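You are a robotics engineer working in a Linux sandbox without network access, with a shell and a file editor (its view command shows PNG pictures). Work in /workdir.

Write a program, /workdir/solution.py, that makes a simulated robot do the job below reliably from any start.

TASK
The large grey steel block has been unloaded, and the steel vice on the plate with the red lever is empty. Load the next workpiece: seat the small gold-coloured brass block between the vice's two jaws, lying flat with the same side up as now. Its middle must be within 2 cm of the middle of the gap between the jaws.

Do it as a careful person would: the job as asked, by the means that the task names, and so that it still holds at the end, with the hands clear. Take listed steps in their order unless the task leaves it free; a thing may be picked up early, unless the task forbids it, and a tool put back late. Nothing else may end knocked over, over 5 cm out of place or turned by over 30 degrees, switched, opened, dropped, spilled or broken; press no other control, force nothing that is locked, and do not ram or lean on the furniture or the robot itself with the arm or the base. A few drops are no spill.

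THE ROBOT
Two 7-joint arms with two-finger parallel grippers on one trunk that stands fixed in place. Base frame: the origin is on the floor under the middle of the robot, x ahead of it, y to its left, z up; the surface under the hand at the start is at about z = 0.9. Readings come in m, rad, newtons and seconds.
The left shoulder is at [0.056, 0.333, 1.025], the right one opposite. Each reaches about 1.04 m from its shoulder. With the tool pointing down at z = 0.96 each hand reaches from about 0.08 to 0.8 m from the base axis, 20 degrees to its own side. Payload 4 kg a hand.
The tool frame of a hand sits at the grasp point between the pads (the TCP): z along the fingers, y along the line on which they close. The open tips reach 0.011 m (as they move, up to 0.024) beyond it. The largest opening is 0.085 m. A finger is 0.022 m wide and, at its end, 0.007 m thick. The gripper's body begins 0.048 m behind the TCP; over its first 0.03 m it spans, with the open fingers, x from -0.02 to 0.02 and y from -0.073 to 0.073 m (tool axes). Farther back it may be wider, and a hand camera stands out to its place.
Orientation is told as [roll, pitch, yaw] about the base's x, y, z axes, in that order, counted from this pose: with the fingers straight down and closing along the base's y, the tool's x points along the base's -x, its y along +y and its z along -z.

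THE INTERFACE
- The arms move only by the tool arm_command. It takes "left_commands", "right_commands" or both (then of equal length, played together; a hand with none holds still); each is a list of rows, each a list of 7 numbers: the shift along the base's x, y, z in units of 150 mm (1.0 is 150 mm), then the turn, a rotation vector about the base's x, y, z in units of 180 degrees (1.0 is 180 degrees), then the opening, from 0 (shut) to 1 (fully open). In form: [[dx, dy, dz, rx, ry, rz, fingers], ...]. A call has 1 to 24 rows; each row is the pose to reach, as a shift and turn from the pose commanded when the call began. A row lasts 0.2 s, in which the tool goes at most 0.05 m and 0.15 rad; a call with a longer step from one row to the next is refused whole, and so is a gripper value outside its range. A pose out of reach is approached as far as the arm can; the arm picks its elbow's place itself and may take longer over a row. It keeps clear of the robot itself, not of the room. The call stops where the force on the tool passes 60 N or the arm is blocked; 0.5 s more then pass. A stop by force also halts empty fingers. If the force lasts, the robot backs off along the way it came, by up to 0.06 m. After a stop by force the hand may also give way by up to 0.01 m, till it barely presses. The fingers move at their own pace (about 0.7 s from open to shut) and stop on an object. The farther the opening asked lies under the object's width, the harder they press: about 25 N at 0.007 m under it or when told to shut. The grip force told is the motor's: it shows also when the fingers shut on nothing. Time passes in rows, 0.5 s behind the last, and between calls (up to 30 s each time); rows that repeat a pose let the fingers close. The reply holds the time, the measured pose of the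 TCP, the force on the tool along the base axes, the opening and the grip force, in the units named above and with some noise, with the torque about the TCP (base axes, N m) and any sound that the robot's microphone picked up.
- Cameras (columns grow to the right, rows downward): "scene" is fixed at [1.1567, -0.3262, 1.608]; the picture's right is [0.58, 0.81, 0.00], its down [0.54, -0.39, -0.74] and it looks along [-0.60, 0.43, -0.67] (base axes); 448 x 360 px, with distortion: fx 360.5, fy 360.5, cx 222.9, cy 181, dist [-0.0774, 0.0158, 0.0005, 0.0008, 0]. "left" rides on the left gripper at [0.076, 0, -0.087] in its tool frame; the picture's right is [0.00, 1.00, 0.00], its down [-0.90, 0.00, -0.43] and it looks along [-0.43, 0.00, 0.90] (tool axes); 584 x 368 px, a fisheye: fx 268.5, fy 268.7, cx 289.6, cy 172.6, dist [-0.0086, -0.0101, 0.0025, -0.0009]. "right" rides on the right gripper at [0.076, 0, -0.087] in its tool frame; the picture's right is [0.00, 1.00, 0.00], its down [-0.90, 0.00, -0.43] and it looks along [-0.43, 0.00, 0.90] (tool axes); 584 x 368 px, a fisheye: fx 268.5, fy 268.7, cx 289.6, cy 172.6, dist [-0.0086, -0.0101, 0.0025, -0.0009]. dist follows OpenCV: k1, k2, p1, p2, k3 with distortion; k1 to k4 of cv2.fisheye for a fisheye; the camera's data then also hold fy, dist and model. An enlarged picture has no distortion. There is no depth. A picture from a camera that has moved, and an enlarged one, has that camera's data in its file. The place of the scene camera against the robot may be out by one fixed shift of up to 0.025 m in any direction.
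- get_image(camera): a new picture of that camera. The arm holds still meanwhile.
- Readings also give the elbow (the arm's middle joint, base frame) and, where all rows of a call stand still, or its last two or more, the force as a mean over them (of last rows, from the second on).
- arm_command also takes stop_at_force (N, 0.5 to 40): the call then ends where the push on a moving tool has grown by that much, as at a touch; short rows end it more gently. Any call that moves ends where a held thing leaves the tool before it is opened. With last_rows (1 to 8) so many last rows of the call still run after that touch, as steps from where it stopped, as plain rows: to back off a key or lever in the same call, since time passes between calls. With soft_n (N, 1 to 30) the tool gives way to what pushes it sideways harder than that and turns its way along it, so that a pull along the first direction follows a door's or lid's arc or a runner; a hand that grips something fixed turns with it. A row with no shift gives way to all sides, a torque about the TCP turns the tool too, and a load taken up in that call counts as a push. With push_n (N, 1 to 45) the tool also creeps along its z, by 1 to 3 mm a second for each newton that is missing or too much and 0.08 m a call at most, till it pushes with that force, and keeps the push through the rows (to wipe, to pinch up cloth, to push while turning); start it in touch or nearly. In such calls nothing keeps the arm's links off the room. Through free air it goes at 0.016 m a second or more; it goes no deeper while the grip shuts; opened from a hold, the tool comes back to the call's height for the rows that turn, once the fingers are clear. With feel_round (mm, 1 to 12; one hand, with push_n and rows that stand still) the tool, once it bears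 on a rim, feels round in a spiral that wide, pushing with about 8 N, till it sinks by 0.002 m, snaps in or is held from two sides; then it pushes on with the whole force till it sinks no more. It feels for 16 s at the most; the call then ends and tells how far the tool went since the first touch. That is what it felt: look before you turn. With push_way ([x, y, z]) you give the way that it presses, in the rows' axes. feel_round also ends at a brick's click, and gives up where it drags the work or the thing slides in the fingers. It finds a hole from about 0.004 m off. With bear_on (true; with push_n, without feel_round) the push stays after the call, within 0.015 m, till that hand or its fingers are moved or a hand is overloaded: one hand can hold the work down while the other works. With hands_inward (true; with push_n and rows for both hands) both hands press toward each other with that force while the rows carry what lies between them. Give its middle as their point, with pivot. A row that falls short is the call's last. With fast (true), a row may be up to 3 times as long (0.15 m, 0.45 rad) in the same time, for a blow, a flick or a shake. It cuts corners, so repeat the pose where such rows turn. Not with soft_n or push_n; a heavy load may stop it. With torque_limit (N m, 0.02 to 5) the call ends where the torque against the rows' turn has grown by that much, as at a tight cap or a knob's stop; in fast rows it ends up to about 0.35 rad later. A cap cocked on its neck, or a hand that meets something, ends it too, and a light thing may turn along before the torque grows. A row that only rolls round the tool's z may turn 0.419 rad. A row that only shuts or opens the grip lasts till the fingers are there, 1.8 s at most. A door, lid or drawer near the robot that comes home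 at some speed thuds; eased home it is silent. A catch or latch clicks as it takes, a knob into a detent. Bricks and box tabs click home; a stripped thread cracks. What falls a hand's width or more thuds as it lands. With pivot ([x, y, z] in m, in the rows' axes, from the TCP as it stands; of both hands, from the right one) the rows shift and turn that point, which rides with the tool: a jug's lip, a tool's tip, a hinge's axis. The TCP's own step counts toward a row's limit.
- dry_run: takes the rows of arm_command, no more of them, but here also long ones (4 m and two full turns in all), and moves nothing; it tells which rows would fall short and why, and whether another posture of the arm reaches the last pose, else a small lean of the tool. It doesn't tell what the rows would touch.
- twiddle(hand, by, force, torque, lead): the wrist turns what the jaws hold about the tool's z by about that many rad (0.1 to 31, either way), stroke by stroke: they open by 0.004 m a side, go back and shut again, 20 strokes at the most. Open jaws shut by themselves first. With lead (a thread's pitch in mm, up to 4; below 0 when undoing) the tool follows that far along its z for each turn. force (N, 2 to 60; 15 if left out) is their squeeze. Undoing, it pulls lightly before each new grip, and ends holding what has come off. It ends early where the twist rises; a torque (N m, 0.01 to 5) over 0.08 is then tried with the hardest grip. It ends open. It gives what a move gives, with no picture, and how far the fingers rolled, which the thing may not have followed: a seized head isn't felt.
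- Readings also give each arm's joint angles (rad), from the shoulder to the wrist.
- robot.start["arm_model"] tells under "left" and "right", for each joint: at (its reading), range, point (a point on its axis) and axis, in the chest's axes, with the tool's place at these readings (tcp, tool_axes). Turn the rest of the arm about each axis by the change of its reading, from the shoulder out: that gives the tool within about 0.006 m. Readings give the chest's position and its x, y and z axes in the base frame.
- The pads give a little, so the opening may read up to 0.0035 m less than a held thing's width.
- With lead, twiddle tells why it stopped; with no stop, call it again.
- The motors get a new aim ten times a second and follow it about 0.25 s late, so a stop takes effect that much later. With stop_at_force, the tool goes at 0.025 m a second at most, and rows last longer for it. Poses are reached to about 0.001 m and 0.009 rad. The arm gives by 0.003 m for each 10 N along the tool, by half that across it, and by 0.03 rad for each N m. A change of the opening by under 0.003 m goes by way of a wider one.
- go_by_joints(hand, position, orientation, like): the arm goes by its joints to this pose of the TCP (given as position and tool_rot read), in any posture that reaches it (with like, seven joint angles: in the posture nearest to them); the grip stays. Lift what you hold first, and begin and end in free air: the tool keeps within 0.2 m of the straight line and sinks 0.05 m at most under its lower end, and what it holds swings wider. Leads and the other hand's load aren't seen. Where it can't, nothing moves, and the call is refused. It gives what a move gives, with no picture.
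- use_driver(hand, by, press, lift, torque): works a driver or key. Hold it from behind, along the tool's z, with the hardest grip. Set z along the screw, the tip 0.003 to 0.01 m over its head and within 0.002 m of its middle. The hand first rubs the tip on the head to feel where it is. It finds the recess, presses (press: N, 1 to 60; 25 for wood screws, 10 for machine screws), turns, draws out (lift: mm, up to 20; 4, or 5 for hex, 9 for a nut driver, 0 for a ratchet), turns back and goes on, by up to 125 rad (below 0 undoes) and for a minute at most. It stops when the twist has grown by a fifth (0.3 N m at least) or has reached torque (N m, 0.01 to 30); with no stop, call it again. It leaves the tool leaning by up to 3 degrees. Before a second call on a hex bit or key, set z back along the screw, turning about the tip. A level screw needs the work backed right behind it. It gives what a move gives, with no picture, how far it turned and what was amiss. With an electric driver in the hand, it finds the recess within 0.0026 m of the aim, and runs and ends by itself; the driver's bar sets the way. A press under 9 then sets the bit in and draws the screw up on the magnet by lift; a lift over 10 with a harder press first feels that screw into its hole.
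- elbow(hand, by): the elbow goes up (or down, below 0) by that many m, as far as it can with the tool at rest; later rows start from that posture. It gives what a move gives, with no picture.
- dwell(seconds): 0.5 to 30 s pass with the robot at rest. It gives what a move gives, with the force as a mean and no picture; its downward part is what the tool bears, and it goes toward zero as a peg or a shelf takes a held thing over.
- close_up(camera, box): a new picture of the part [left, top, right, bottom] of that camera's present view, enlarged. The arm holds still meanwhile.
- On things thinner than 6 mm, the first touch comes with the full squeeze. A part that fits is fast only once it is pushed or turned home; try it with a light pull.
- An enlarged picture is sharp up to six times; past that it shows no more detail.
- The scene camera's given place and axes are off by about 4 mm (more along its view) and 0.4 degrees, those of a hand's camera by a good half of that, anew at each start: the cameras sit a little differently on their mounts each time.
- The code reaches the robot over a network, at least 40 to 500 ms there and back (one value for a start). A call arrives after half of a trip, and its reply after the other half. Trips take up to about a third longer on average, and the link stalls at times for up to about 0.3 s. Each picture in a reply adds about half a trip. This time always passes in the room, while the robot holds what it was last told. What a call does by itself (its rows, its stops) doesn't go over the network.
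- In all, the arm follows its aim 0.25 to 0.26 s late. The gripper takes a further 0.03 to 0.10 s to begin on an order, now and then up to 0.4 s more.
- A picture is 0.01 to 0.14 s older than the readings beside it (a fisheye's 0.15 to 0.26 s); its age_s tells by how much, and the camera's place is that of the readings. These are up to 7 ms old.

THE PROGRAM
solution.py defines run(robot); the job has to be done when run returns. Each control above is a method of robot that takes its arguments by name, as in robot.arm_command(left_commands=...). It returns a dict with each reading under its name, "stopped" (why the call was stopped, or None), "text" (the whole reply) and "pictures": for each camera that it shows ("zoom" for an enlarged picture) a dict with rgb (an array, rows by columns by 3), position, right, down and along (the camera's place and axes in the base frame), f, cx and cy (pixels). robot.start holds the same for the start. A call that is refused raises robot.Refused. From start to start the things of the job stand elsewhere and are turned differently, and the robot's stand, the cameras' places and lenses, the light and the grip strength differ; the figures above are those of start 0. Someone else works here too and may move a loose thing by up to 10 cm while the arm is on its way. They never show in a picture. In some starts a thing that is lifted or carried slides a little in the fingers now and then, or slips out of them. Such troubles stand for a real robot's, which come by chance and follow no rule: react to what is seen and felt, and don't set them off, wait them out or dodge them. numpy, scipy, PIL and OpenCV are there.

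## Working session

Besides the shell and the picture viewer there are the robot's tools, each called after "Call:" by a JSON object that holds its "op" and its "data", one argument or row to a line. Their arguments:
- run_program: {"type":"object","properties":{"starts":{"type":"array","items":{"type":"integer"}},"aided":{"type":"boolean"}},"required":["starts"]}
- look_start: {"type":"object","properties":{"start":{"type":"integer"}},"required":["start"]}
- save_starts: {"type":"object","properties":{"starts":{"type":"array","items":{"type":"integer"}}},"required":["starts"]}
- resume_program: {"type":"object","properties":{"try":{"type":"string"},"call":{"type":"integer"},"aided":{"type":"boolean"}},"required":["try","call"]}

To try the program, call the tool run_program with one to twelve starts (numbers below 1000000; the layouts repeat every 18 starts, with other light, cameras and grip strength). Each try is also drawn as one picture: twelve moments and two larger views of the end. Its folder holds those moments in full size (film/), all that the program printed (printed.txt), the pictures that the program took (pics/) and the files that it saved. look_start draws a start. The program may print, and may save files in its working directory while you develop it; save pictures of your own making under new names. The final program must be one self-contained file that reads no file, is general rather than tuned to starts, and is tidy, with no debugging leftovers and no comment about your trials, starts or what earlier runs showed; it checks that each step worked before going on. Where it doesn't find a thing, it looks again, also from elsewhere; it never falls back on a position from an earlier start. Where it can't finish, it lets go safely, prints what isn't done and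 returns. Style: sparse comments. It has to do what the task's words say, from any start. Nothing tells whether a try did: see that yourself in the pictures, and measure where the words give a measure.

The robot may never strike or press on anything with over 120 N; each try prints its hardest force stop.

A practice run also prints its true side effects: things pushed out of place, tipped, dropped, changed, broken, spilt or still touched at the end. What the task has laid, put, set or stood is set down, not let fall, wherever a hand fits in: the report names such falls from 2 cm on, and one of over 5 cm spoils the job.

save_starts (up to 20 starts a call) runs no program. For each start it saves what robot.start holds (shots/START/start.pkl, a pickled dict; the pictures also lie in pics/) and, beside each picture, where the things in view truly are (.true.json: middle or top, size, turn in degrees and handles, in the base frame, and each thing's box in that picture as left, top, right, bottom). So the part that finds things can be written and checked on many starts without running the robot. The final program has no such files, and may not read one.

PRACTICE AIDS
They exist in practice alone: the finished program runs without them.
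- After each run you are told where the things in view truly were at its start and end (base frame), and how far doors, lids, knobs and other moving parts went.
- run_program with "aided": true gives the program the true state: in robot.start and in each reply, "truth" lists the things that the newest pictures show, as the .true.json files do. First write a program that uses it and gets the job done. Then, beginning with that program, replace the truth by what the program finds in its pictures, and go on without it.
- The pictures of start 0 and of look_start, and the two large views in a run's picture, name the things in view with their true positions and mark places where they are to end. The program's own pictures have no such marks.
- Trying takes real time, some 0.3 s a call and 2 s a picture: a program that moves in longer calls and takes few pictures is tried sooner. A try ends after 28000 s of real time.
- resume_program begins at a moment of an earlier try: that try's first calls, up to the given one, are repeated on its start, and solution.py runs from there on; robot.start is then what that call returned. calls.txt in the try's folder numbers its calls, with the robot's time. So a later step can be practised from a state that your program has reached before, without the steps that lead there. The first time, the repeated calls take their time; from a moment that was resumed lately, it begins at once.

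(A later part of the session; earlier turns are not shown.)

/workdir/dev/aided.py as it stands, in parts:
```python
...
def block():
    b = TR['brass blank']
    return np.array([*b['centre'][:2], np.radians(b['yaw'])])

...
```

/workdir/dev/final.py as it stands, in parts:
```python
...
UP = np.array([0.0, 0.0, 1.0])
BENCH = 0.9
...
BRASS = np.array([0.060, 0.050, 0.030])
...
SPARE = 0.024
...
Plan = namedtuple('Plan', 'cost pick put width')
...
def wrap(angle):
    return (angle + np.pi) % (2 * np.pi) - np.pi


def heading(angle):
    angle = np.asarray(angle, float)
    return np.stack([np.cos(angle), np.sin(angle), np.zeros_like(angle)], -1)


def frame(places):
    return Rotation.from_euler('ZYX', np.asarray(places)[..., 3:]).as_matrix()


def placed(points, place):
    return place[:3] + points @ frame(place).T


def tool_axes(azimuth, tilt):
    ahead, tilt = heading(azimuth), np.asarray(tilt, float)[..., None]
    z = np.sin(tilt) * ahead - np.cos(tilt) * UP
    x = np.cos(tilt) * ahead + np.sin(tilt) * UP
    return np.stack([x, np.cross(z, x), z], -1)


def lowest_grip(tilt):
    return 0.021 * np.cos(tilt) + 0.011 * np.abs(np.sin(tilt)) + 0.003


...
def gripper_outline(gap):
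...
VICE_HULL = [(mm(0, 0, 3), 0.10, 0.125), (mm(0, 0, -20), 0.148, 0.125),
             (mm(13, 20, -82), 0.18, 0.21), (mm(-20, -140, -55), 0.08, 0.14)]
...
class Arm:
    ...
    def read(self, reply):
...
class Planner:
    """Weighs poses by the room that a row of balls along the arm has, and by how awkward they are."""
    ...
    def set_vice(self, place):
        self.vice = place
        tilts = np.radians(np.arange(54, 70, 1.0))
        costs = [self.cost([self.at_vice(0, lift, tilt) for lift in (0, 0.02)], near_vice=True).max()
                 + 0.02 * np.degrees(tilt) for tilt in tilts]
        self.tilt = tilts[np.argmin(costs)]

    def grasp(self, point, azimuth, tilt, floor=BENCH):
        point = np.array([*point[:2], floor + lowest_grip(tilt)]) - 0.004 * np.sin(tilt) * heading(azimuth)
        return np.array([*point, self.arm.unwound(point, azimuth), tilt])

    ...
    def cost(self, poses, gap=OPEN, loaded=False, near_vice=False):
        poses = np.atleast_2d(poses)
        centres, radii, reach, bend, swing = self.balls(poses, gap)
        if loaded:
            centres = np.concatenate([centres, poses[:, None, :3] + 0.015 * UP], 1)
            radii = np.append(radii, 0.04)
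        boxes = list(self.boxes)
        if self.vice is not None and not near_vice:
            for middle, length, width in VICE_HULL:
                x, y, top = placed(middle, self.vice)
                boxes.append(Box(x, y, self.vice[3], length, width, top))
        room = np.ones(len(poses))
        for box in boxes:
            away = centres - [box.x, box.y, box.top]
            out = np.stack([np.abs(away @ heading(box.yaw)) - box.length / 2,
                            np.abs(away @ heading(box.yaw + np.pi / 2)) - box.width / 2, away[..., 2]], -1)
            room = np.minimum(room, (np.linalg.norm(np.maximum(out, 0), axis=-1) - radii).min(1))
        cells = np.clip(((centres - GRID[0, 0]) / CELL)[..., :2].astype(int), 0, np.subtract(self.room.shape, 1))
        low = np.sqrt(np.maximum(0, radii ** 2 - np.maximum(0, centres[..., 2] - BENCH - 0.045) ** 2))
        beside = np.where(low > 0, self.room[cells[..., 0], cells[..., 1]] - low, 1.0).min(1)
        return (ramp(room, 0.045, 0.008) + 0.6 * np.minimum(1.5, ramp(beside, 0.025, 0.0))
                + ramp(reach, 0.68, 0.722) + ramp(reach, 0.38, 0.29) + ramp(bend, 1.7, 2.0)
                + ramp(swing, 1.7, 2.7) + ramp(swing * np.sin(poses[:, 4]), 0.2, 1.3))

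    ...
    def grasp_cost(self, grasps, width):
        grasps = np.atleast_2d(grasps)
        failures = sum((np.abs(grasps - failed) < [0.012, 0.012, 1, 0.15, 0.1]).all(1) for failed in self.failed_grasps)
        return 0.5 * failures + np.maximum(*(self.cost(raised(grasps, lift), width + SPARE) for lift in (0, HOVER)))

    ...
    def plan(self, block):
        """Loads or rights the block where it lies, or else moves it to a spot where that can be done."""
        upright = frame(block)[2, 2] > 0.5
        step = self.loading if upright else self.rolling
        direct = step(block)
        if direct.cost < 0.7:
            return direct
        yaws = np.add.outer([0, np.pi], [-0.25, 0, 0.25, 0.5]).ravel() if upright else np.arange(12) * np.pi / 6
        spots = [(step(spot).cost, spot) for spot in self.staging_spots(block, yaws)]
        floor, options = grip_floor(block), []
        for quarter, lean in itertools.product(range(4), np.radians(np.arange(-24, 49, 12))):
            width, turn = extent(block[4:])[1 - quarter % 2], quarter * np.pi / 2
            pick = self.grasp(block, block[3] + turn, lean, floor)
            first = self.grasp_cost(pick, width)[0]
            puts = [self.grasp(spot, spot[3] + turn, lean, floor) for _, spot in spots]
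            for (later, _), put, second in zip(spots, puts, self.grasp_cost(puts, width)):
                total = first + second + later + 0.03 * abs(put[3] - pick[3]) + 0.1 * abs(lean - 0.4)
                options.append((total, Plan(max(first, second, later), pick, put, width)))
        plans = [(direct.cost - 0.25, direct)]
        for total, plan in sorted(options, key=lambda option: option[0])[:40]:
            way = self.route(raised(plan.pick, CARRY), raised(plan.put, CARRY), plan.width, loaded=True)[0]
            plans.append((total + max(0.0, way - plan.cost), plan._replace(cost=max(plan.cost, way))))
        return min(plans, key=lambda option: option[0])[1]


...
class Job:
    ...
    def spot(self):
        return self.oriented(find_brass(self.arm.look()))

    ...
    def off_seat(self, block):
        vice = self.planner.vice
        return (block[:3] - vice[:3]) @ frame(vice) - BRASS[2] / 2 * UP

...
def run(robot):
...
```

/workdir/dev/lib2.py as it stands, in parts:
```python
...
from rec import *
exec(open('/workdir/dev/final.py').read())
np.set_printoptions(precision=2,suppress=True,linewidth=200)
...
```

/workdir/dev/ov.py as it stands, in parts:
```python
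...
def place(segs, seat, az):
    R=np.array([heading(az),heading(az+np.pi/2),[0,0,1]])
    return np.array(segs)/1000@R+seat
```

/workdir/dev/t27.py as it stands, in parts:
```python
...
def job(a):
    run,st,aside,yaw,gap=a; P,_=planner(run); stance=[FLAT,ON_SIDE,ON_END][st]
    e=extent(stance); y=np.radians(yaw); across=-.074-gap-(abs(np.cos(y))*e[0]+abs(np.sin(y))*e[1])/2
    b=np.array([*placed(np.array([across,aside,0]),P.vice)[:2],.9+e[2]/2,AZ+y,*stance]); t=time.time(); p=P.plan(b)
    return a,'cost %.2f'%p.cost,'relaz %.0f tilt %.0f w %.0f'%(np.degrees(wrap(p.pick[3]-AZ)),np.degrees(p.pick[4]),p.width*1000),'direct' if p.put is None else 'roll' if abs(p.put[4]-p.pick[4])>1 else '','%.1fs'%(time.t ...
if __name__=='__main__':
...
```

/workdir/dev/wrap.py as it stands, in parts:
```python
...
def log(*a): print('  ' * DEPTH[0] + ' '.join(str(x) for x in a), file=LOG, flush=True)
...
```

```bash
cd /workdir/dev
python - <<'E'
s=open('final.py').read()
def rep(a,b):
    global s
    assert s.count(a)==1,a
    s=s.replace(a,b)
rep("""        if loaded:
            centres = np.concatenate([centres, poses[:, None, :3] + 0.015 * UP], 1)
            radii = np.append(radii, 0.04)
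""","""        if loaded:
            # The block may lie against something, so its ball grows as it leaves its first place.
            moved = np.linalg.norm(poses[:, :2] - poses[0, :2], axis=1)
            centres = np.concatenate([centres, poses[:, None, :3] + 0.015 * UP], 1)
            radii = np.column_stack([np.tile(radii, (len(poses), 1)), np.minimum(moved, 0.04)])
""")
rep("np.radians(np.arange(-24, 49, 12))","np.radians(np.arange(-24, 61, 12))")
open('final.py','w').write(s)
E
cat >> t27.py <<'E'
E
python - <<'E'
s=open('/workdir/dev/t27.py').read()
s=s.replace("return a,'cost %.2f'%p.cost,","""R=tool_axes(*p.pick[3:]); h=(p.width+SPARE)/2
    clear=1
    for lift in (0,.02,.04,.06):
        pts=np.vstack([np.vstack([a_+(b_-a_)*np.linspace(0,1,6)[:,None] for a_ in o for b_ in o]) for o in gripper_outline(p.width+SPARE)])@R.T+p.pick[:3]+[0,0,lift]
        loc=(pts-P.vice[:3])@frame(P.vice)
        for c,L,W in VICE_HULL:
            out=np.stack([abs(loc[:,0]-c[0])-L/2,abs(loc[:,1]-c[1])-W/2,loc[:,2]-c[2]],-1)
            clear=min(clear,np.where(out.max(1)>0,np.linalg.norm(np.maximum(out,0),axis=1),out.max(1)).min())
    return a[0][-3:],a[1:],'clear %.0f'%(clear*1000),'grasp %.2f'%P.grasp_cost(p.pick,p.width)[0],'cost %.2f'%p.cost,""")
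open('/workdir/dev/t27.py','w').write(s)
E
export OMP_NUM_THREADS=1 OPENBLAS_NUM_THREADS=1; python t27.py
```

```text
105 (0, -0.02, 0, 0.0) clear 10 grasp 1.17 cost 1.17 relaz 0 tilt 56 w 50 direct 1.5s
105 (0, -0.02, 22, 0.0) clear 2 grasp 1.91 cost 1.93 relaz 22 tilt 56 w 50 direct 1.4s
105 (0, -0.02, 45, 0.0) clear -7 grasp 3.04 cost 3.04 relaz 45 tilt 48 w 50  1.4s
105 (0, -0.02, 67, 0.0) clear -2 grasp 2.20 cost 2.20 relaz -23 tilt 24 w 60  1.4s
105 (0, -0.02, 90, 0.0) clear 5 grasp 1.62 cost 1.62 relaz -0 tilt 36 w 60  1.4s
105 (0, -0.02, 112, 0.0) clear -3 grasp 2.22 cost 2.22 relaz 22 tilt 36 w 60  1.4s
105 (0, -0.02, 135, 0.0) clear -8 grasp 2.79 cost 2.79 relaz -45 tilt 36 w 50  1.4s
105 (0, -0.02, 157, 0.0) clear 1 grasp 1.38 cost 1.38 relaz -23 tilt 56 w 50 direct 1.4s
105 (1, -0.02, 0, 0.0) clear 10 grasp 1.00 cost 1.16 relaz 0 tilt 36 w 30  2.1s
105 (1, -0.02, 22, 0.0) clear 2 grasp 1.52 cost 1.52 relaz 22 tilt 36 w 30  2.1s
105 (1, -0.02, 45, 0.0) clear -5 grasp 3.04 cost 3.04 relaz 45 tilt 48 w 30  2.1s
105 (1, -0.02, 67, 0.0) clear -9 grasp 2.68 cost 2.68 relaz -23 tilt 36 w 60  2.1s
105 (1, -0.02, 90, 0.0) clear -4 grasp 2.34 cost 2.34 relaz 0 tilt 36 w 60  2.2s
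105 (1, -0.02, 112, 0.0) clear -7 grasp 2.86 cost 2.86 relaz 22 tilt 36 w 60  2.1s
105 (1, -0.02, 135, 0.0) clear -5 grasp 2.81 cost 2.81 relaz -45 tilt 36 w 30  2.1s
105 (1, -0.02, 157, 0.0) clear 1 grasp 1.48 cost 1.48 relaz -23 tilt 36 w 30  2.3s
105 (2, -0.02, 0, 0.0) clear -2 grasp 2.30 cost 2.30 relaz 0 tilt 36 w 50  2.3s
105 (2, -0.02, 22, 0.0) clear -9 grasp 2.76 cost 2.76 relaz 22 tilt 36 w 50  2.4s
105 (2, -0.02, 45, 0.0) clear -8 grasp 2.99 cost 2.99 relaz -45 tilt 36 w 30  2.1s
105 (2, -0.02, 67, 0.0) clear -0 grasp 1.84 cost 1.84 relaz -23 tilt 36 w 30  2.2s
105 (2, -0.02, 90, 0.0) clear 5 grasp 1.26 cost 1.26 relaz -0 tilt 36 w 30  2.4s
105 (2, -0.02, 112, 0.0) clear 0 grasp 2.04 cost 2.04 relaz 22 tilt 36 w 30  2.3s
105 (2, -0.02, 135, 0.0) clear -8 grasp 3.22 cost 3.22 relaz 45 tilt 48 w 30  2.3s
105 (2, -0.02, 157, 0.0) clear -9 grasp 2.75 cost 2.75 relaz -23 tilt 36 w 50  2.4s
108 (0, -0.02, 0, 0.0) clear 11 grasp 1.52 cost 1.52 relaz 0 tilt 62 w 50 direct 1.7s
108 (0, -0.02, 22, 0.0) clear 2 grasp 1.99 cost 1.99 relaz 22 tilt 62 w 50 direct 1.5s
108 (0, -0.02, 45, 0.0) clear -7 grasp 2.99 cost 2.99 relaz 45 tilt 48 w 50  1.6s
108 (0, -0.02, 67, 0.0) clear -3 grasp 1.76 cost 1.76 relaz -23 tilt 36 w 60  1.7s
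108 (0, -0.02, 90, 0.0) clear 5 grasp 1.77 cost 1.77 relaz 0 tilt 36 w 60  1.6s
108 (0, -0.02, 112, 0.0) clear -3 grasp 2.21 cost 2.21 relaz 22 tilt 36 w 60  1.5s
108 (0, -0.02, 135, 0.0) clear -7 grasp 3.01 cost 3.01 relaz -45 tilt 48 w 50  1.5s
108 (0, -0.02, 157, 0.0) clear 2 grasp 1.44 cost 1.44 relaz -23 tilt 62 w 50 direct 1.5s
108 (1, -0.02, 0, 0.0) clear 10 grasp 1.53 cost 1.53 relaz 0 tilt 36 w 30  2.3s
108 (1, -0.02, 22, 0.0) clear 2 grasp 1.83 cost 1.83 relaz 22 tilt 36 w 30  2.2s
108 (1, -0.02, 45, 0.0) clear -5 grasp 3.09 cost 3.09 relaz 45 tilt 48 w 30  2.2s
108 (1, -0.02, 67, 0.0) clear -9 grasp 2.64 cost 2.64 relaz -23 tilt 36 w 60  2.2s
108 (1, -0.02, 90, 0.0) clear -4 grasp 2.35 cost 2.35 relaz 0 tilt 36 w 60  2.2s
108 (1, -0.02, 112, 0.0) clear -7 grasp 2.89 cost 2.89 relaz 22 tilt 36 w 60  2.2s
108 (1, -0.02, 135, 0.0) clear -5 grasp 3.13 cost 3.13 relaz -45 tilt 48 w 30  2.2s
108 (1, -0.02, 157, 0.0) clear 1 grasp 1.62 cost 1.62 relaz -23 tilt 36 w 30  2.3s
108 (2, -0.02, 0, 0.0) clear -2 grasp 2.31 cost 2.34 relaz 0 tilt 36 w 50  2.2s
108 (2, -0.02, 22, 0.0) clear -9 grasp 2.83 cost 2.83 relaz 22 tilt 36 w 50  2.3s
108 (2, -0.02, 45, 0.0) clear -8 grasp 3.39 cost 3.39 relaz -45 tilt 48 w 30  2.2s
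108 (2, -0.02, 67, 0.0) clear -0 grasp 2.01 cost 2.01 relaz -23 tilt 36 w 30  2.2s
108 (2, -0.02, 90, 0.0) clear 5 grasp 1.75 cost 1.75 relaz 0 tilt 36 w 30  2.2s
108 (2, -0.02, 112, 0.0) clear 0 grasp 2.20 cost 2.20 relaz 22 tilt 36 w 30  2.2s
108 (2, -0.02, 135, 0.0) clear -8 grasp 3.35 cost 3.35 relaz 45 tilt 48 w 30  2.3s
108 (2, -0.02, 157, 0.0) clear -9 grasp 2.88 cost 2.88 relaz -23 tilt 36 w 50  2.3s
```

```bash
cd /workdir/dev
python - <<'E'
s=open('final.py').read()
def rep(a,b):
    global s
    assert s.count(a)==1,a
    s=s.replace(a,b)
rep("""    def grasp(self, point, azimuth, tilt, floor=BENCH):
        point = np.array([*point[:2], floor + lowest_grip(tilt)]) - 0.004 * np.sin(tilt) * heading(azimuth)
""","""    def grasp(self, point, azimuth, tilt, floor=BENCH, back=0.0):
        point = np.array([*point[:2], floor + lowest_grip(tilt)]) - (back + 0.004 * np.sin(tilt)) * heading(azimuth)
""")
rep("""        for quarter, lean in itertools.product(range(4), np.radians(np.arange(-24, 61, 12))):
""","""        for quarter, lean, back in itertools.product(range(4), np.radians(np.arange(-24, 61, 12)), (0.0, 0.011)):
""")
rep("pick = self.grasp(block, block[3] + turn, lean, floor)","pick = self.grasp(block, block[3] + turn, lean, floor, back)")
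rep("puts = [self.grasp(spot, spot[3] + turn, lean, floor) for","puts = [self.grasp(spot, spot[3] + turn, lean, floor, back) for")
rep("+ 0.1 * abs(lean - 0.4)\n","+ 0.1 * abs(lean - 0.4) + 50 * back\n")
open('final.py','w').write(s)
E
sed -i "s#'relaz %.0f tilt#'back %.0f'%((b[:3]-p.pick[:3])@heading(p.pick[3])*1000),'relaz %.0f tilt#" t27.py
export OMP_NUM_THREADS=1 OPENBLAS_NUM_THREADS=1; python t27.py
```

```text
105 (0, -0.02, 0, 0.0) clear 10 grasp 1.17 cost 1.17 back 3 relaz 0 tilt 56 w 50 direct 2.1s
105 (0, -0.02, 22, 0.0) clear 12 grasp 0.99 cost 0.99 back 13 relaz 22 tilt 36 w 50  2.0s
105 (0, -0.02, 45, 0.0) clear -7 grasp 3.04 cost 3.04 back 3 relaz 45 tilt 48 w 50  2.0s
105 (0, -0.02, 67, 0.0) clear 8 grasp 1.33 cost 1.33 back 13 relaz -23 tilt 24 w 60  2.0s
105 (0, -0.02, 90, 0.0) clear 17 grasp 0.93 cost 0.93 back 13 relaz 0 tilt 24 w 60  2.0s
105 (0, -0.02, 112, 0.0) clear 8 grasp 1.57 cost 1.57 back 13 relaz 22 tilt 24 w 60  2.0s
105 (0, -0.02, 135, 0.0) clear -0 grasp 2.19 cost 2.19 back 13 relaz -45 tilt 36 w 50  2.2s
105 (0, -0.02, 157, 0.0) clear 1 grasp 1.38 cost 1.38 back 3 relaz -23 tilt 56 w 50 direct 2.1s
105 (1, -0.02, 0, 0.0) clear 21 grasp 0.33 cost 1.16 back 13 relaz 0 tilt 36 w 30  3.1s
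105 (1, -0.02, 22, 0.0) clear 12 grasp 0.87 cost 1.10 back 13 relaz 22 tilt 36 w 30  3.0s
105 (1, -0.02, 45, 0.0) clear -0 grasp 2.38 cost 2.38 back 14 relaz 45 tilt 48 w 30  3.0s
105 (1, -0.02, 67, 0.0) clear -2 grasp 1.87 cost 1.87 back 13 relaz -23 tilt 36 w 60  3.0s
105 (1, -0.02, 90, 0.0) clear 6 grasp 1.42 cost 1.42 back 13 relaz 0 tilt 36 w 60  3.0s
105 (1, -0.02, 112, 0.0) clear -2 grasp 2.17 cost 2.17 back 13 relaz 22 tilt 36 w 60  3.2s
105 (1, -0.02, 135, 0.0) clear -0 grasp 1.92 cost 1.92 back 13 relaz -45 tilt 36 w 30  3.0s
105 (1, -0.02, 157, 0.0) clear 11 grasp 0.68 cost 0.93 back 13 relaz -23 tilt 36 w 30  3.0s
105 (2, -0.02, 0, 0.0) clear 6 grasp 1.46 cost 1.46 back 13 relaz 0 tilt 36 w 50  3.0s
105 (2, -0.02, 22, 0.0) clear 1 grasp 2.14 cost 2.14 back 13 relaz 22 tilt 36 w 50  3.0s
105 (2, -0.02, 45, 0.0) clear -1 grasp 2.22 cost 2.22 back 13 relaz -45 tilt 36 w 30  3.0s
105 (2, -0.02, 67, 0.0) clear 7 grasp 0.99 cost 0.99 back 13 relaz -23 tilt 36 w 30  3.1s
105 (2, -0.02, 90, 0.0) clear 16 grasp 0.57 cost 0.93 back 13 relaz 0 tilt 36 w 30  3.3s
105 (2, -0.02, 112, 0.0) clear 7 grasp 1.22 cost 1.22 back 13 relaz 22 tilt 36 w 30  3.1s
105 (2, -0.02, 135, 0.0) clear -8 grasp 3.22 cost 3.22 back 3 relaz 45 tilt 48 w 30  3.1s
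105 (2, -0.02, 157, 0.0) clear 1 grasp 1.61 cost 1.61 back 13 relaz -23 tilt 36 w 50  3.1s
108 (0, -0.02, 0, 0.0) clear 11 grasp 1.52 cost 1.52 back 4 relaz 0 tilt 62 w 50 direct 2.0s
108 (0, -0.02, 22, 0.0) clear 2 grasp 1.99 cost 1.99 back 4 relaz 22 tilt 62 w 50 direct 2.0s
108 (0, -0.02, 45, 0.0) clear -7 grasp 2.99 cost 2.99 back 3 relaz 45 tilt 48 w 50  2.1s
108 (0, -0.02, 67, 0.0) clear 7 grasp 0.91 cost 0.91 back 13 relaz -23 tilt 36 w 60  2.1s
108 (0, -0.02, 90, 0.0) clear 5 grasp 1.77 cost 1.77 back 2 relaz 0 tilt 36 w 60  2.1s
108 (0, -0.02, 112, 0.0) clear -3 grasp 2.21 cost 2.21 back 2 relaz 22 tilt 36 w 60  2.1s
108 (0, -0.02, 135, 0.0) clear -0 grasp 2.13 cost 2.13 back 14 relaz -45 tilt 48 w 50  2.1s
108 (0, -0.02, 157, 0.0) clear 2 grasp 1.44 cost 1.44 back 4 relaz -23 tilt 62 w 50 direct 2.1s
108 (1, -0.02, 0, 0.0) clear 21 grasp 0.97 cost 1.07 back 13 relaz 0 tilt 36 w 30  3.1s
108 (1, -0.02, 22, 0.0) clear 2 grasp 1.83 cost 1.83 back 2 relaz 22 tilt 36 w 30  3.4s
108 (1, -0.02, 45, 0.0) clear -0 grasp 2.50 cost 2.50 back 14 relaz 45 tilt 48 w 30  3.0s
108 (1, -0.02, 67, 0.0) clear -2 grasp 1.59 cost 1.59 back 13 relaz -23 tilt 36 w 60  3.0s
108 (1, -0.02, 90, 0.0) clear 6 grasp 1.72 cost 1.72 back 13 relaz 0 tilt 36 w 60  3.0s
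108 (1, -0.02, 112, 0.0) clear -2 grasp 2.15 cost 2.15 back 13 relaz 22 tilt 36 w 60  3.0s
108 (1, -0.02, 135, 0.0) clear -0 grasp 2.35 cost 2.35 back 14 relaz -45 tilt 48 w 30  3.0s
108 (1, -0.02, 157, 0.0) clear 1 grasp 1.62 cost 1.62 back 2 relaz -23 tilt 36 w 30  3.0s
108 (2, -0.02, 0, 0.0) clear 6 grasp 1.70 cost 1.70 back 13 relaz 0 tilt 36 w 50  3.0s
108 (2, -0.02, 22, 0.0) clear 1 grasp 2.13 cost 2.13 back 13 relaz 22 tilt 36 w 50  2.9s
108 (2, -0.02, 45, 0.0) clear -1 grasp 2.67 cost 2.67 back 14 relaz -45 tilt 48 w 30  3.0s
108 (2, -0.02, 67, 0.0) clear 7 grasp 1.09 cost 1.09 back 13 relaz -23 tilt 36 w 30  3.1s
108 (2, -0.02, 90, 0.0) clear 5 grasp 1.75 cost 1.75 back 2 relaz 0 tilt 36 w 30  3.0s
108 (2, -0.02, 112, 0.0) clear 7 grasp 1.64 cost 1.64 back 13 relaz 22 tilt 36 w 30  3.0s
108 (2, -0.02, 135, 0.0) clear -1 grasp 2.75 cost 2.75 back 14 relaz 45 tilt 48 w 30  2.9s
108 (2, -0.02, 157, 0.0) clear 1 grasp 1.63 cost 1.63 back 13 relaz -23 tilt 36 w 50  3.0s
```

```bash
cd /workdir/dev; sed -i 's/ + 50 \* back/ + 25 * back/' final.py
export OMP_NUM_THREADS=1 OPENBLAS_NUM_THREADS=1; python t27.py | awk '$9>2.2 || $7<1'
cat > t28.py <<'E'
import sys,pickle,json,re,glob,numpy as np
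from multiprocessing import Pool
def load(f):
    g={}; exec(open(f).read(),g); return g
A,B=load('final_v3.py'),load('final.py')
class Rb: pass
def job(run):
    start=int(run.split('start')[1]); out=[]
    for g in (A,B):
        rb=Rb(); rb.start=pickle.load(open(f'/workdir/shots/{start%18}/start.pkl','rb'))
        T={t['name']:t for t in json.load(open(f'/workdir/shots/{start%18}/pics/000_scene.true.json'))['things']}
        P=g['Planner'](g['Arm'](rb,'left')); st=T['large grey steel block']['centre']
        P.boxes.append(g['Box'](*st[:2],np.pi/2,.178,.065,1.066)); P.set_vice(np.array([*T['vice jaws']['top'],np.radians(-19),0,0]))
        P.room=np.load(f'{run}/room.npy').astype(float)
        l=[l for l in open(run+'/log.txt') if '> plan' in l][0]; b=np.array(l.split('[')[1].split(']')[0].split(),float)
        p=P.plan(b)
        out.append('c %.2f az %4.0f tilt %3.0f back %2.0f put %s'%(p.cost,*np.degrees(p.pick[3:]),(b[:3]-p.pick[:3])@g['heading'](p.pick[3])*1000,None if p.put is None else np.round(p.put[[0,1,3]],2)))
    return start%18,start,*out
if __name__=='__main__':
    R={}
    for r in sorted(glob.glob('/workdir/runs/01[4-7]_*')+glob.glob('/workdir/runs/021_*')): R[int(r.split('start')[1])%18]=r
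    with Pool(2) as p:
        for o in sorted(p.map(job,list(R.values()))): print(*o[:2],o[2],' || ',o[3] if o[3]!=o[2] else 'same')
E
python t28.py
```

```text
105 (0, -0.02, 45, 0.0) clear -0 grasp 2.52 cost 2.52 back 13 relaz 45 tilt 36 w 50  2.1s
105 (0, -0.02, 135, 0.0) clear -0 grasp 2.19 cost 2.19 back 13 relaz -45 tilt 36 w 50  1.9s
105 (1, -0.02, 45, 0.0) clear -0 grasp 2.38 cost 2.38 back 14 relaz 45 tilt 48 w 30  3.1s
105 (1, -0.02, 67, 0.0) clear -2 grasp 1.87 cost 1.87 back 13 relaz -23 tilt 36 w 60  3.1s
105 (1, -0.02, 112, 0.0) clear -2 grasp 2.17 cost 2.17 back 13 relaz 22 tilt 36 w 60  3.1s
105 (1, -0.02, 135, 0.0) clear -0 grasp 1.92 cost 1.92 back 13 relaz -45 tilt 36 w 30  3.0s
105 (2, -0.02, 45, 0.0) clear -1 grasp 2.22 cost 2.22 back 13 relaz -45 tilt 36 w 30  3.0s
105 (2, -0.02, 135, 0.0) clear -1 grasp 2.72 cost 2.72 back 14 relaz 45 tilt 48 w 30  3.0s
108 (0, -0.02, 45, 0.0) clear -0 grasp 2.45 cost 2.45 back 14 relaz 45 tilt 48 w 50  2.1s
108 (0, -0.02, 135, 0.0) clear -0 grasp 2.13 cost 2.13 back 14 relaz -45 tilt 48 w 50  2.1s
108 (1, -0.02, 45, 0.0) clear -0 grasp 2.50 cost 2.50 back 14 relaz 45 tilt 48 w 30  3.2s
108 (1, -0.02, 67, 0.0) clear -2 grasp 1.59 cost 1.59 back 13 relaz -23 tilt 36 w 60  3.4s
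108 (1, -0.02, 112, 0.0) clear -2 grasp 2.15 cost 2.15 back 13 relaz 22 tilt 36 w 60  3.9s
108 (1, -0.02, 135, 0.0) clear -0 grasp 2.35 cost 2.35 back 14 relaz -45 tilt 48 w 30  3.3s
108 (2, -0.02, 45, 0.0) clear -1 grasp 2.67 cost 2.67 back 14 relaz -45 tilt 48 w 30  3.5s
108 (2, -0.02, 135, 0.0) clear -1 grasp 2.75 cost 2.75 back 14 relaz 45 tilt 48 w 30  3.2s
0 108 c 1.00 az -128 tilt   0 back  0 put [ 0.62  0.08 -1.9 ]  ||  c 0.73 az  -38 tilt  24 back  2 put [ 0.79  0.11 -0.33]
1 37 c 1.00 az  -42 tilt  12 back  1 put [ 0.63  0.07 -1.4 ]  ||  c 0.32 az   48 tilt  24 back 13 put [ 0.78  0.06 -0.33]
2 38 c 0.92 az  -36 tilt  12 back  1 put [0.53 0.05 0.19]  ||  same
3 39 c 0.10 az   20 tilt  12 back  1 put [ 0.67  0.04 -0.08]  ||  c 0.00 az   20 tilt  12 back  1 put [ 0.66 -0.   -0.33]
4 40 c 0.18 az   -4 tilt  12 back  1 put [ 0.67  0.04 -0.08]  ||  c 0.18 az   -4 tilt  12 back  1 put [ 0.65  0.08 -0.08]
5 41 c 0.58 az  -12 tilt  12 back  1 put [ 0.6   0.02 -0.33]  ||  c 0.48 az  -12 tilt  12 back  1 put [ 0.68  0.08 -0.33]
6 42 c 1.00 az   -9 tilt  12 back  1 put [ 0.61  0.06 -1.4 ]  ||  c 0.70 az  -99 tilt  24 back  2 put [ 0.74  0.06 -0.58]
7 43 c 0.10 az -113 tilt   0 back  0 put [ 0.55 -0.05 -1.9 ]  ||  c 0.02 az -113 tilt   0 back  0 put [ 0.6   0.02 -1.9 ]
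8 44 c 0.15 az    3 tilt  12 back  1 put [ 0.63 -0.04 -0.33]  ||  c 0.07 az    3 tilt  12 back  1 put [ 0.59 -0.07 -0.33]
9 45 c 0.92 az  -97 tilt  12 back  1 put [ 0.53  0.05 -1.38]  ||  same
10 100 c 0.26 az  -43 tilt  12 back  1 put [ 0.68  0.16 -1.4 ]  ||  c 0.16 az  -43 tilt  12 back  1 put [ 0.58  0.07 -1.65]
11 101 c 0.23 az   -1 tilt  12 back  1 put [ 0.67  0.09 -0.08]  ||  c 0.13 az   -1 tilt  12 back  1 put [ 0.69  0.16 -0.08]
12 102 c 0.78 az  -44 tilt  24 back  2 put [ 0.72  0.1  -0.58]  ||  c 0.67 az  -44 tilt  24 back  2 put [ 0.71  0.07 -0.58]
13 103 c 1.00 az  -20 tilt  12 back  1 put [ 0.66  0.06 -1.4 ]  ||  c 0.33 az -110 tilt  24 back 13 put [ 0.78  0.06 -0.08]
14 104 c 0.38 az  -82 tilt -24 back -2 put [ 0.58  0.11 -1.65]  ||  c 0.27 az  -82 tilt -24 back -2 put [ 0.58  0.11 -1.65]
15 105 c 0.22 az  -81 tilt -12 back -1 put [ 0.53  0.   -0.33]  ||  same
16 106 c 0.40 az   13 tilt  36 back  2 put [ 0.64  0.05 -1.65]  ||  c 0.49 az  -77 tilt  36 back  2 put [ 0.68 -0.01 -0.58]
17 107 c 0.19 az  -81 tilt  36 back  2 put [ 0.6  -0.07 -0.58]  ||  c 0.19 az  -81 tilt  36 back  2 put [ 0.7  -0.06 -0.58]
```

```bash
cd /workdir/dev; cat > exp3.py <<'E'

_run2 = run
def run(robot):
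    class Resumed:
        Refused = robot.Refused
        def __getattr__(self, n): return getattr(robot, n)
    r = Resumed(); st = dict(robot.start)
    print(sorted(st))
    pics = dict(robot.get_image(camera='left')['pictures']); rep = robot.get_image(camera='right'); pics.update(rep['pictures'])
    st['pictures'] = pics
    if 'arm_model' not in st: st['arm_model'] = pickle.load(open('/workdir/shots/15/start.pkl', 'rb'))['arm_model']
    r.start = st
    _run2(r)
E
cat final.py wrap.py exp3.py > ../solution.py; tail -3 ../runs/021_start105/calls.txt
```

```text
68 158.6 s arm_command
69 158.7 s get_image
70 163.6 s arm_command
```

Call:
{"op": "resume_program", "data": {
  "try": "021_start105",
  "call": 70
}}

```text
start 105: the program ran to its end; ended at 272 s after 56 calls; force stops 0; side effects: none; picture: runs/022_start105/film.png
truly, at the start (base frame, m): brass blank middle [0.338, 0.127, 0.915], turned -81.0 degrees; vice jaws top [0.9, 0.0, 1.012], turned -109.0 degrees; large grey steel block middle [0.33, 0.3, 0.983], turned -90.0 degrees; red T-handle vice wrench middle [0.482, -0.251, 0.912], turned -85.0 degrees; blue shop rag middle [0.572, 0.368, 0.901]; swarf tin middle [0.473, -0.37, 0.925], turned -90.0 degrees; swarf curl middle [0.48, -0.37, 0.909], turned -87.0 degrees; swarf curl middle [0.466, -0.373, 0.909], turned -93.0 degrees; swarf curl middle [0.493, -0.373, 0.909], turned -81.0 degrees; red plate lock lever middle [0.831, -0.126, 0.923], turned to 0.0 degrees (shut 0.0, open 60.0)
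truly, at the end (base frame, m): brass blank middle [0.9, -0.001, 1.027], turned -17.0 degrees; vice jaws top [0.9, 0.0, 1.012], turned -109.0 degrees; front vice jaw middle [0.86, 0.014, 0.996], slid to 0.0004 (shut -0.012, open 0.022); brass vice spindle middle [0.897, 0.001, 0.969], turned to -65.0 degrees (shut -3960.0, open 2160.0); steel centring vice middle [0.9, 0.0, 0.945], turned -109.0 degrees; back vice jaw middle [0.94, -0.014, 0.996], slid to 0.0004 (shut -0.012, open 0.022); red plate lock lever middle [0.831, -0.126, 0.923], turned to 0.0 degrees (shut 0.0, open 60.0); paint brush middle [0.463, -0.56, 0.908], turned -82.0 degrees; blue shop rag middle [0.572, 0.368, 0.901]; swarf curl middle [0.453, -0.37, 0.909], turned -99.0 degrees; swarf tin middle [0.473, -0.37, 0.925], turned -90.0 degrees; swarf curl middle [0.466, -0.373, 0.909], turned -93.0 degrees; swarf curl middle [0.48, -0.37, 0.909], turned -87.0 degrees; swarf curl middle [0.493, -0.373, 0.909], turned -81.0 degrees
truly, parts that move: red plate lock lever turns from 0 (shut) to 60 (open) degrees: 0 at the start, 0 to 0 on the way, 0 at the end; front vice jaw slides from -12 (shut) to 22 (open) mm: 0.4 at the start, 0.4 to 0.4 on the way, 0.4 at the end; brass vice spindle turns from -3960 (shut) to 2160 (open) degrees: -65 at the start, -65 to -65 on the way, -65 at the end; back vice jaw slides from -12 (shut) to 22 (open) mm: 0.4 at the start, 0.4 to 0.4 on the way, 0.4 at the end
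['arm_model', 'chest axes', 'chest position', "left joints allow a turn about the tool's z of", 'left_contact_force', 'left_elbow', 'left_grip_force', 'left_grip_width', 'left_joint angles', 'left_mean force', 'left_moment', 'left_position', 'left_tool_rot', 'pictures', 'right_contact_force', 'right_elbow', 'right_grip_force', 'right_grip_width', 'right_joint angles', 'right_mean force', 'right_moment', 'right_position', 'right_tool_rot', 'stopped', 't', 'text']
TEXT 24 heard: thud
STOP 24 ['load'] stopped in row 9 (left hand): the held thing left the tool; the commanded pose is now the 
LIKENESS 0.59
INSPECT [-0.07 -0.51  0.14] [-16.4   0.1   0.2]
The brass block is seated between the jaws.
```

```bash
cd /workdir/dev; cut -c1-210 ../runs/022_start105/log.txt | grep -v "= fit_brass 0.[0-4]" | grep -v oriented | sed -n '8,140p'
```

```text
  #5 PIC left
  > travel [0.5  0.04 1.22 0.   0.3 ]
    #6 t=175.8 arm 9 [0.499  0.0399 1.22  ] [-0.007  0.3    3.142] q [ 0.885  0.382  0.358  0.876  0.035  1.655 -0.56 ] F [0.8, 0.5, -0.2] w 0.085 
  < travel True 
  #7 PIC left
  > travel [0.63 0.04 1.22 0.   0.85]
    #8 t=178.5 arm 9 [0.6293 0.0398 1.2201] [-0.002  0.848 -3.142] q [ 1.042  0.328  0.501  1.269  0.387  0.895 -0.757] F [0.5, 1.4, 0.0] w 0.085 
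  < travel True 
  #9 PIC left
  #10 PIC scene
  = find_steel 0.59 [0.3337 0.3008 0.9786 1.5691 0.     0.    ]
  = find_vice 0.46 [ 0.9097 -0.001   1.0058  5.9619  0.      0.    ]
  = fit_brass 0.62 [ 0.7199  0.0648  0.9128 -0.3178  0.      0.    ]
  = fit_brass 0.62 [0.7201 0.0658 0.9144 2.8128 0.     0.    ]
< survey [0.7201 0.0658 0.9144 2.8128 0.     0.    ] 
> measure_vice
  > travel [ 0.8115  0.0316  1.0955 -0.2899  1.0123]
    #11 t=186.4 arm 11 [0.8145 0.0336 1.096 ] [0.    1.018 2.852] q [ 0.478  0.641  0.12   1.267  0.173  0.229 -0.278] F [-0.8, -0.6, -0.5] w 0.085 
  < travel True 
  > sight_gap 0.003
    #12 PIC zoom
  < sight_gap True [ 0.9035 -0.0027  1.012   5.9502  0.      0.    ] shift [-0.0008 -0.      0.0016] tilt 58
  #13 t=189.7 arm 9 [0.8894 0.0003 1.0502] [0.002 1.012 2.843] q [ 0.436  0.887  0.068  0.93   0.155  0.321 -0.243] F [0.1, 0.2, 0.3] w 0.085 
  > sight_gap 0.001
    #14 PIC zoom
  < sight_gap True [ 0.903  -0.0029  1.012   5.9529  0.      0.    ] shift [-0.0003 -0.      0.0007] tilt 58
< measure_vice None 
> fetch [0.7201 0.0658 0.9144 2.8128 0.     0.    ]
  > plan [0.7201 0.0658 0.9144 2.8128 0.     0.    ]
  < plan Plan(cost=np.float64(0.033467603547939706), pick=array([ 0.7169,  0.0669,  0.9235, -0.3288,  1.0123]), put=None, width=np.float64(0.05)) 
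  > travel [ 0.7169  0.0669  0.9835 -0.3288  1.0123] 0.07400000000000001
    #15 t=192.8 arm 10 [0.7382 0.0539 1.0969] [0.005 1.007 2.843] q [ 0.56   0.468  0.195  1.564  0.185  0.117 -0.304] F [0.1, 0.0, -0.4] w 0.085 
    #16 t=195.1 arm 8 [0.7163 0.0666 0.9826] [0.006 1.014 2.821] q [ 0.595  0.586  0.269  1.819  0.157 -0.264 -0.304] F [0.6, 0.0, -0.8] w 0.0738 
  < travel True 
  > spot
    #17 PIC left
    = fit_brass 0.68 [0.7181 0.0625 0.9126 2.8045 0.     0.    ]
  < spot [0.7181 0.0625 0.9126 2.8045 0.     0.    ] 
  > take [ 0.7149  0.0636  0.9235 -0.3371  1.0123] 0.05
    #18 t=201.6 arm 16 [0.7163 0.0622 0.9238] [-0.013  1.014  2.789] q [ 0.599  0.705  0.276  1.857  0.131 -0.417 -0.288] F [-1.2, 0.0, -0.5] w 0.0738 
    #19 t=203.4 arm 1 [0.7162 0.0629 0.9243] [-0.014  1.014  2.789] q [ 0.6    0.703  0.278  1.857  0.129 -0.417 -0.286] F [0.8, 2.3, 3.4] w 0.0517 
  < take True 
  > load [0.7181 0.0625 0.9126 2.8045 0.     0.    ]
    > sight_hold
      #20 PIC zoom
      = fit_brass 0.76 [ 0.7171  0.0613  0.9147 -0.3263 -0.0027  0.    ]
    < sight_hold True off [-196.7361    0.3797 -112.2679] pitch -0.16 level 57.9
    > same_side_up
      = likeness 1.0
    < same_side_up True 
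    #21 t=205.9 arm 6 [0.7151 0.0625 0.9411] [0.004 1.01  2.803] q [ 0.588  0.665  0.26   1.848  0.145 -0.372 -0.293] F [-0.5, 0.7, -7.9] w 0.0517 
    #22 t=207.8 arm 6 [0.7491 0.0506 0.942 ] [0.007 1.014 2.85 ] q [ 0.621  0.724  0.298  1.717  0.082 -0.286 -0.3  ] F [0.0, -0.5, -7.3] w 0.0517 
    > sight_hold
      #23 PIC zoom
      = fit_brass 0.75 [ 0.7504  0.0485  0.9324 -0.2808 -0.0196  0.    ]
    < sight_hold True off [-161.0533   -0.8555  -94.5876] pitch -1.13 level 57.0
    #24 t=211.5 arm 9 [0.7503 0.051  1.0501] [-0.011  1.018  2.838] q [ 0.604  0.553  0.265  1.606  0.115 -0.012 -0.271] F [-0.5, -0.1, 0.6] w 0.0001 stopped in row 9 (left hand): the held thing left the tool; 
    TEXT heard: thud
    > put_down
      > let_go
        #25 t=213.1 arm 1 [0.7503 0.0509 1.0503] [-0.011  1.018  2.838] q [ 0.604  0.552  0.265  1.606  0.115 -0.012 -0.271] F [-0.7, -0.4, 0.2] w 0.0853 
      < let_go None 
      > spot
        #26 PIC left
      < spot None 
      > travel [ 0.6557  0.0897  1.0248 -0.3892  0.75  ]
        #27 t=218.3 arm 8 [0.6564 0.0902 1.0256] [0.    0.754 2.756] q [ 0.309  0.398 -0.096  1.716  0.131  0.276 -0.108] F [0.6, 0.4, 0.2] w 0.0853 
      < travel True 
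      > spot
        #28 PIC left
        = fit_brass 0.66 [0.7274 0.0562 0.9149 2.8972 0.     0.    ]
      < spot [0.7274 0.0562 0.9149 2.8972 0.     0.    ] 
    < put_down [0.7274 0.0562 0.9149 2.8972 0.     0.    ] 
  < load [0.7274 0.0562 0.9149 2.8972 0.     0.    ] 
< fetch [0.7274 0.0562 0.9149 2.8972 0.     0.    ] 
> fetch [0.7274 0.0562 0.9149 2.8972 0.     0.    ]
  > plan [0.7274 0.0562 0.9149 2.8972 0.     0.    ]
  < plan Plan(cost=np.float64(0.0), pick=array([ 0.7241,  0.057 ,  0.9235, -0.2444,  1.0123]), put=None, width=np.float64(0.05)) 
  > travel [ 0.7241  0.057   0.9835 -0.2444  1.0123] 0.07400000000000001
    #29 t=222.5 arm 7 [0.7229 0.0564 0.9837] [0.    1.012 2.889] q [ 0.752  0.625  0.428  1.775  0.037 -0.209 -0.321] F [-0.4, 0.1, 0.5] w 0.0746 
  < travel True 
  > spot
    #30 PIC left
    = fit_brass 0.67 [0.7282 0.056  0.9129 2.881  0.     0.    ]
  < spot [0.7282 0.056  0.9129 2.881  0.     0.    ] 
  > take [ 0.7249  0.0568  0.9235 -0.2606  1.0123] 0.05
    #31 t=229.4 arm 17 [0.7253 0.0568 0.9228] [0.    1.012 2.881] q [ 0.724  0.74   0.4    1.81   0.021 -0.36  -0.33 ] F [0.5, -0.6, -0.4] w 0.0746 
    #32 t=231.1 arm 1 [0.7254 0.0573 0.9229] [0.    1.011 2.883] q [ 0.723  0.74   0.4    1.81   0.021 -0.36  -0.33 ] F [0.7, 1.0, 0.2] w 0.0522 
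  < take True 
  > load [0.7282 0.056  0.9129 2.881  0.     0.    ]
    > sight_hold
      #33 PIC zoom
      = fit_brass 0.76 [ 0.7268  0.0552  0.9149 -0.2566 -0.002   0.    ]
    < sight_hold True off [-185.6198   -2.1768 -112.124 ] pitch -0.11 level 57.8
    > same_side_up
      = likeness 0.5865945
    < same_side_up True 
    #34 t=233.6 arm 6 [0.7257 0.0575 0.9413] [0.    1.011 2.881] q [ 0.724  0.703  0.4    1.801  0.028 -0.314 -0.321] F [-0.7, -0.7, -7.7] w 0.0522 
    #35 t=234.9 arm 3 [0.7488 0.0493 0.9414] [0.    1.012 2.847] q [ 0.641  0.728  0.323  1.716  0.096 -0.281 -0.326] F [0.0, -0.3, -7.2] w 0.0522 
    > sight_hold
      #36 PIC zoom
      = fit_brass 0.75 [ 0.7507  0.0471  0.933  -0.2905 -0.0188  0.    ]
    < sight_hold True off [-160.3341   -2.1347  -94.0358] pitch -1.08 level 56.9
    #37 t=237.9 arm 9 [0.7491 0.0514 1.0464] [-0.002  1.017  2.838] q [ 0.588  0.553  0.248  1.618  0.152 -0.028 -0.298] F [-0.2, -0.3, -7.1] w 0.0522 
    > seat
      > sight_hold
        #38 PIC zoom
        = fit_brass 0.74 [ 0.7506  0.0492  1.0379 -0.2995 -0.0248  0.    ]
      < sight_hold True off [-161.1217   -0.1449   10.9473] pitch -1.42 level 56.8
      > glide
        #39 t=240.5 arm 7 [0.7984 0.0344 1.0447] [-0.002  1.017  2.838] q [ 0.522  0.656  0.178  1.419  0.154  0.061 -0.286] F [0.9, -0.1, -7.3] w 0.0522 
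        #40 t=244.9 arm 15 [0.8491 0.0176 1.0414] [-0.002  1.021  2.847] q [ 0.485  0.778  0.143  1.19   0.145  0.164 -0.274] F [-1.0, 0.0, -8.4] w 0.0522 
        #41 t=248.6 arm 15 [ 0.9013 -0.0009  1.0349] [-0.004  1.014  2.838] q [ 0.431  0.93   0.073  0.89   0.138  0.316 -0.223] F [-0.3, 0.7, -6.7] w 0.0522 
      < glide None off [-0.2095 -0.2511 -0.5606] pitch -1.25 level 56.8
      > sight_hold
        #42 PIC zoom
        = fit_brass 0.72 [ 0.903  -0.0031  1.0266 -0.3    -0.0189  0.    ]
      < sight_hold True off [ 0.0205 -0.2244 -0.412 ] pitch -1.08 level 57.0
      > lower 0.0005
        #43 t=252.0 arm 6 [ 0.903  -0.0007  1.0359] [0.007 0.988 2.847] q [ 0.417  0.941  0.049  0.841  0.131  0.377 -0.206] F [1.0, 0.2, -7.2] w 0.0522 
        #44 t=253.3 arm 3 [ 0.9025 -0.0007  1.0355] [0.002 0.995 2.849] q [ 0.428  0.937  0.068  0.855  0.134  0.363 -0.223] F [-0.5, -0.3, -6.8] w 0.0522 
        #45 t=254.6 arm 3 [ 0.9016 -0.0008  1.0356] [-0.003  0.992  2.836] q [ 0.424  0.937  0.059  0.853  0.136  0.367 -0.213] F [-0.3, -0.2, -8.7] w 0.0522 
        #46 t=255.8 arm 3 [ 0.9023 -0.0013  1.0357] [-0.003  0.992  2.836] q [ 0.424  0.939  0.058  0.848  0.134  0.37  -0.211] F [-0.8, 0.7, -7.1] w 0.0522 
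        #47 t=257.1 arm 3 [ 0.902  -0.0012  1.0356] [-0.002  0.995  2.847] q [ 0.435  0.937  0.075  0.855  0.136  0.363 -0.23 ] F [0.5, 0.3, -6.2] w 0.0522 
        #48 t=261.9 arm 20 [ 0.9007 -0.0015  1.0349] [0.    1.012 2.85 ] q [ 0.442  0.93   0.089  0.887  0.138  0.323 -0.241] F [-0.7, 0.4, -3.6] w 0.0522 stopped in row 20 (left hand): the force on the tool ch
        > sight_hold
          #49 PIC zoom
          = fit_brass 0.73 [ 0.9025 -0.0038  1.0267 -0.2912 -0.0206  0.    ]
        < sight_hold True off [-0.1757 -1.0396 -0.3244] pitch -1.18 level 56.8
      < lower True off [-0.1757 -1.0396 -0.3244] pitch -1.18 level 56.8
      #50 t=264.7 arm 1 [ 0.9011 -0.0014  1.0266] [0.    1.011 2.848] q [ 0.442  0.939  0.091  0.897  0.138  0.307 -0.244] F [-0.2, -0.3, -0.3] w 0.076 
      > inspect_vice [ 0.9029 -0.0037  1.0184 -0.2936 -0.0196  0.    ]
        #51 t=266.5 arm 6 [ 0.9009 -0.0017  1.0469] [0.    1.011 2.848] q [ 0.436  0.923  0.08   0.864  0.136  0.354 -0.232] F [0.5, -0.4, 0.4] w 0.076 
```

```bash
cd /workdir/dev; cat > exp4.py <<'E'

_plan = Planner.plan
DONE = []
def plan(self, block):
    p = _plan(self, block)
    if p.put is None and not DONE:
        DONE.append(1)
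        x0 = JOB[0].robot.start['left_position']
        yaw = np.radians([45, -45, 30, -30, 42, 0][int(abs(x0[0]) * 1e4) % 6])
        across = -0.077 - (np.cos(yaw) * 0.03 + abs(np.sin(yaw)) * 0.025)
        spot = placed(np.array([across, -0.02, 0]), self.vice)
        pick = self.grasp(block, p.pick[3], 0.7, BENCH, 0.013)
        put = self.grasp(spot, self.vice[3] + yaw, 0.7, BENCH, 0.013)
        print('EXPERIMENT yaw', np.degrees(yaw))
        return Plan(0.0, pick, put, BRASS[1])
    if DONE:
        print('PLAN', np.round(JOB[0].off_seat(block) * 1000), np.degrees(wrap(block[3] - self.vice[3])).round(), 'cost %.2f' % p.cost, 'direct' if p.put is None else 'stage')
    return p
Planner.plan = plan
E
cat final.py wrap.py exp4.py > ../solution.py
```

```text
(no output)
```

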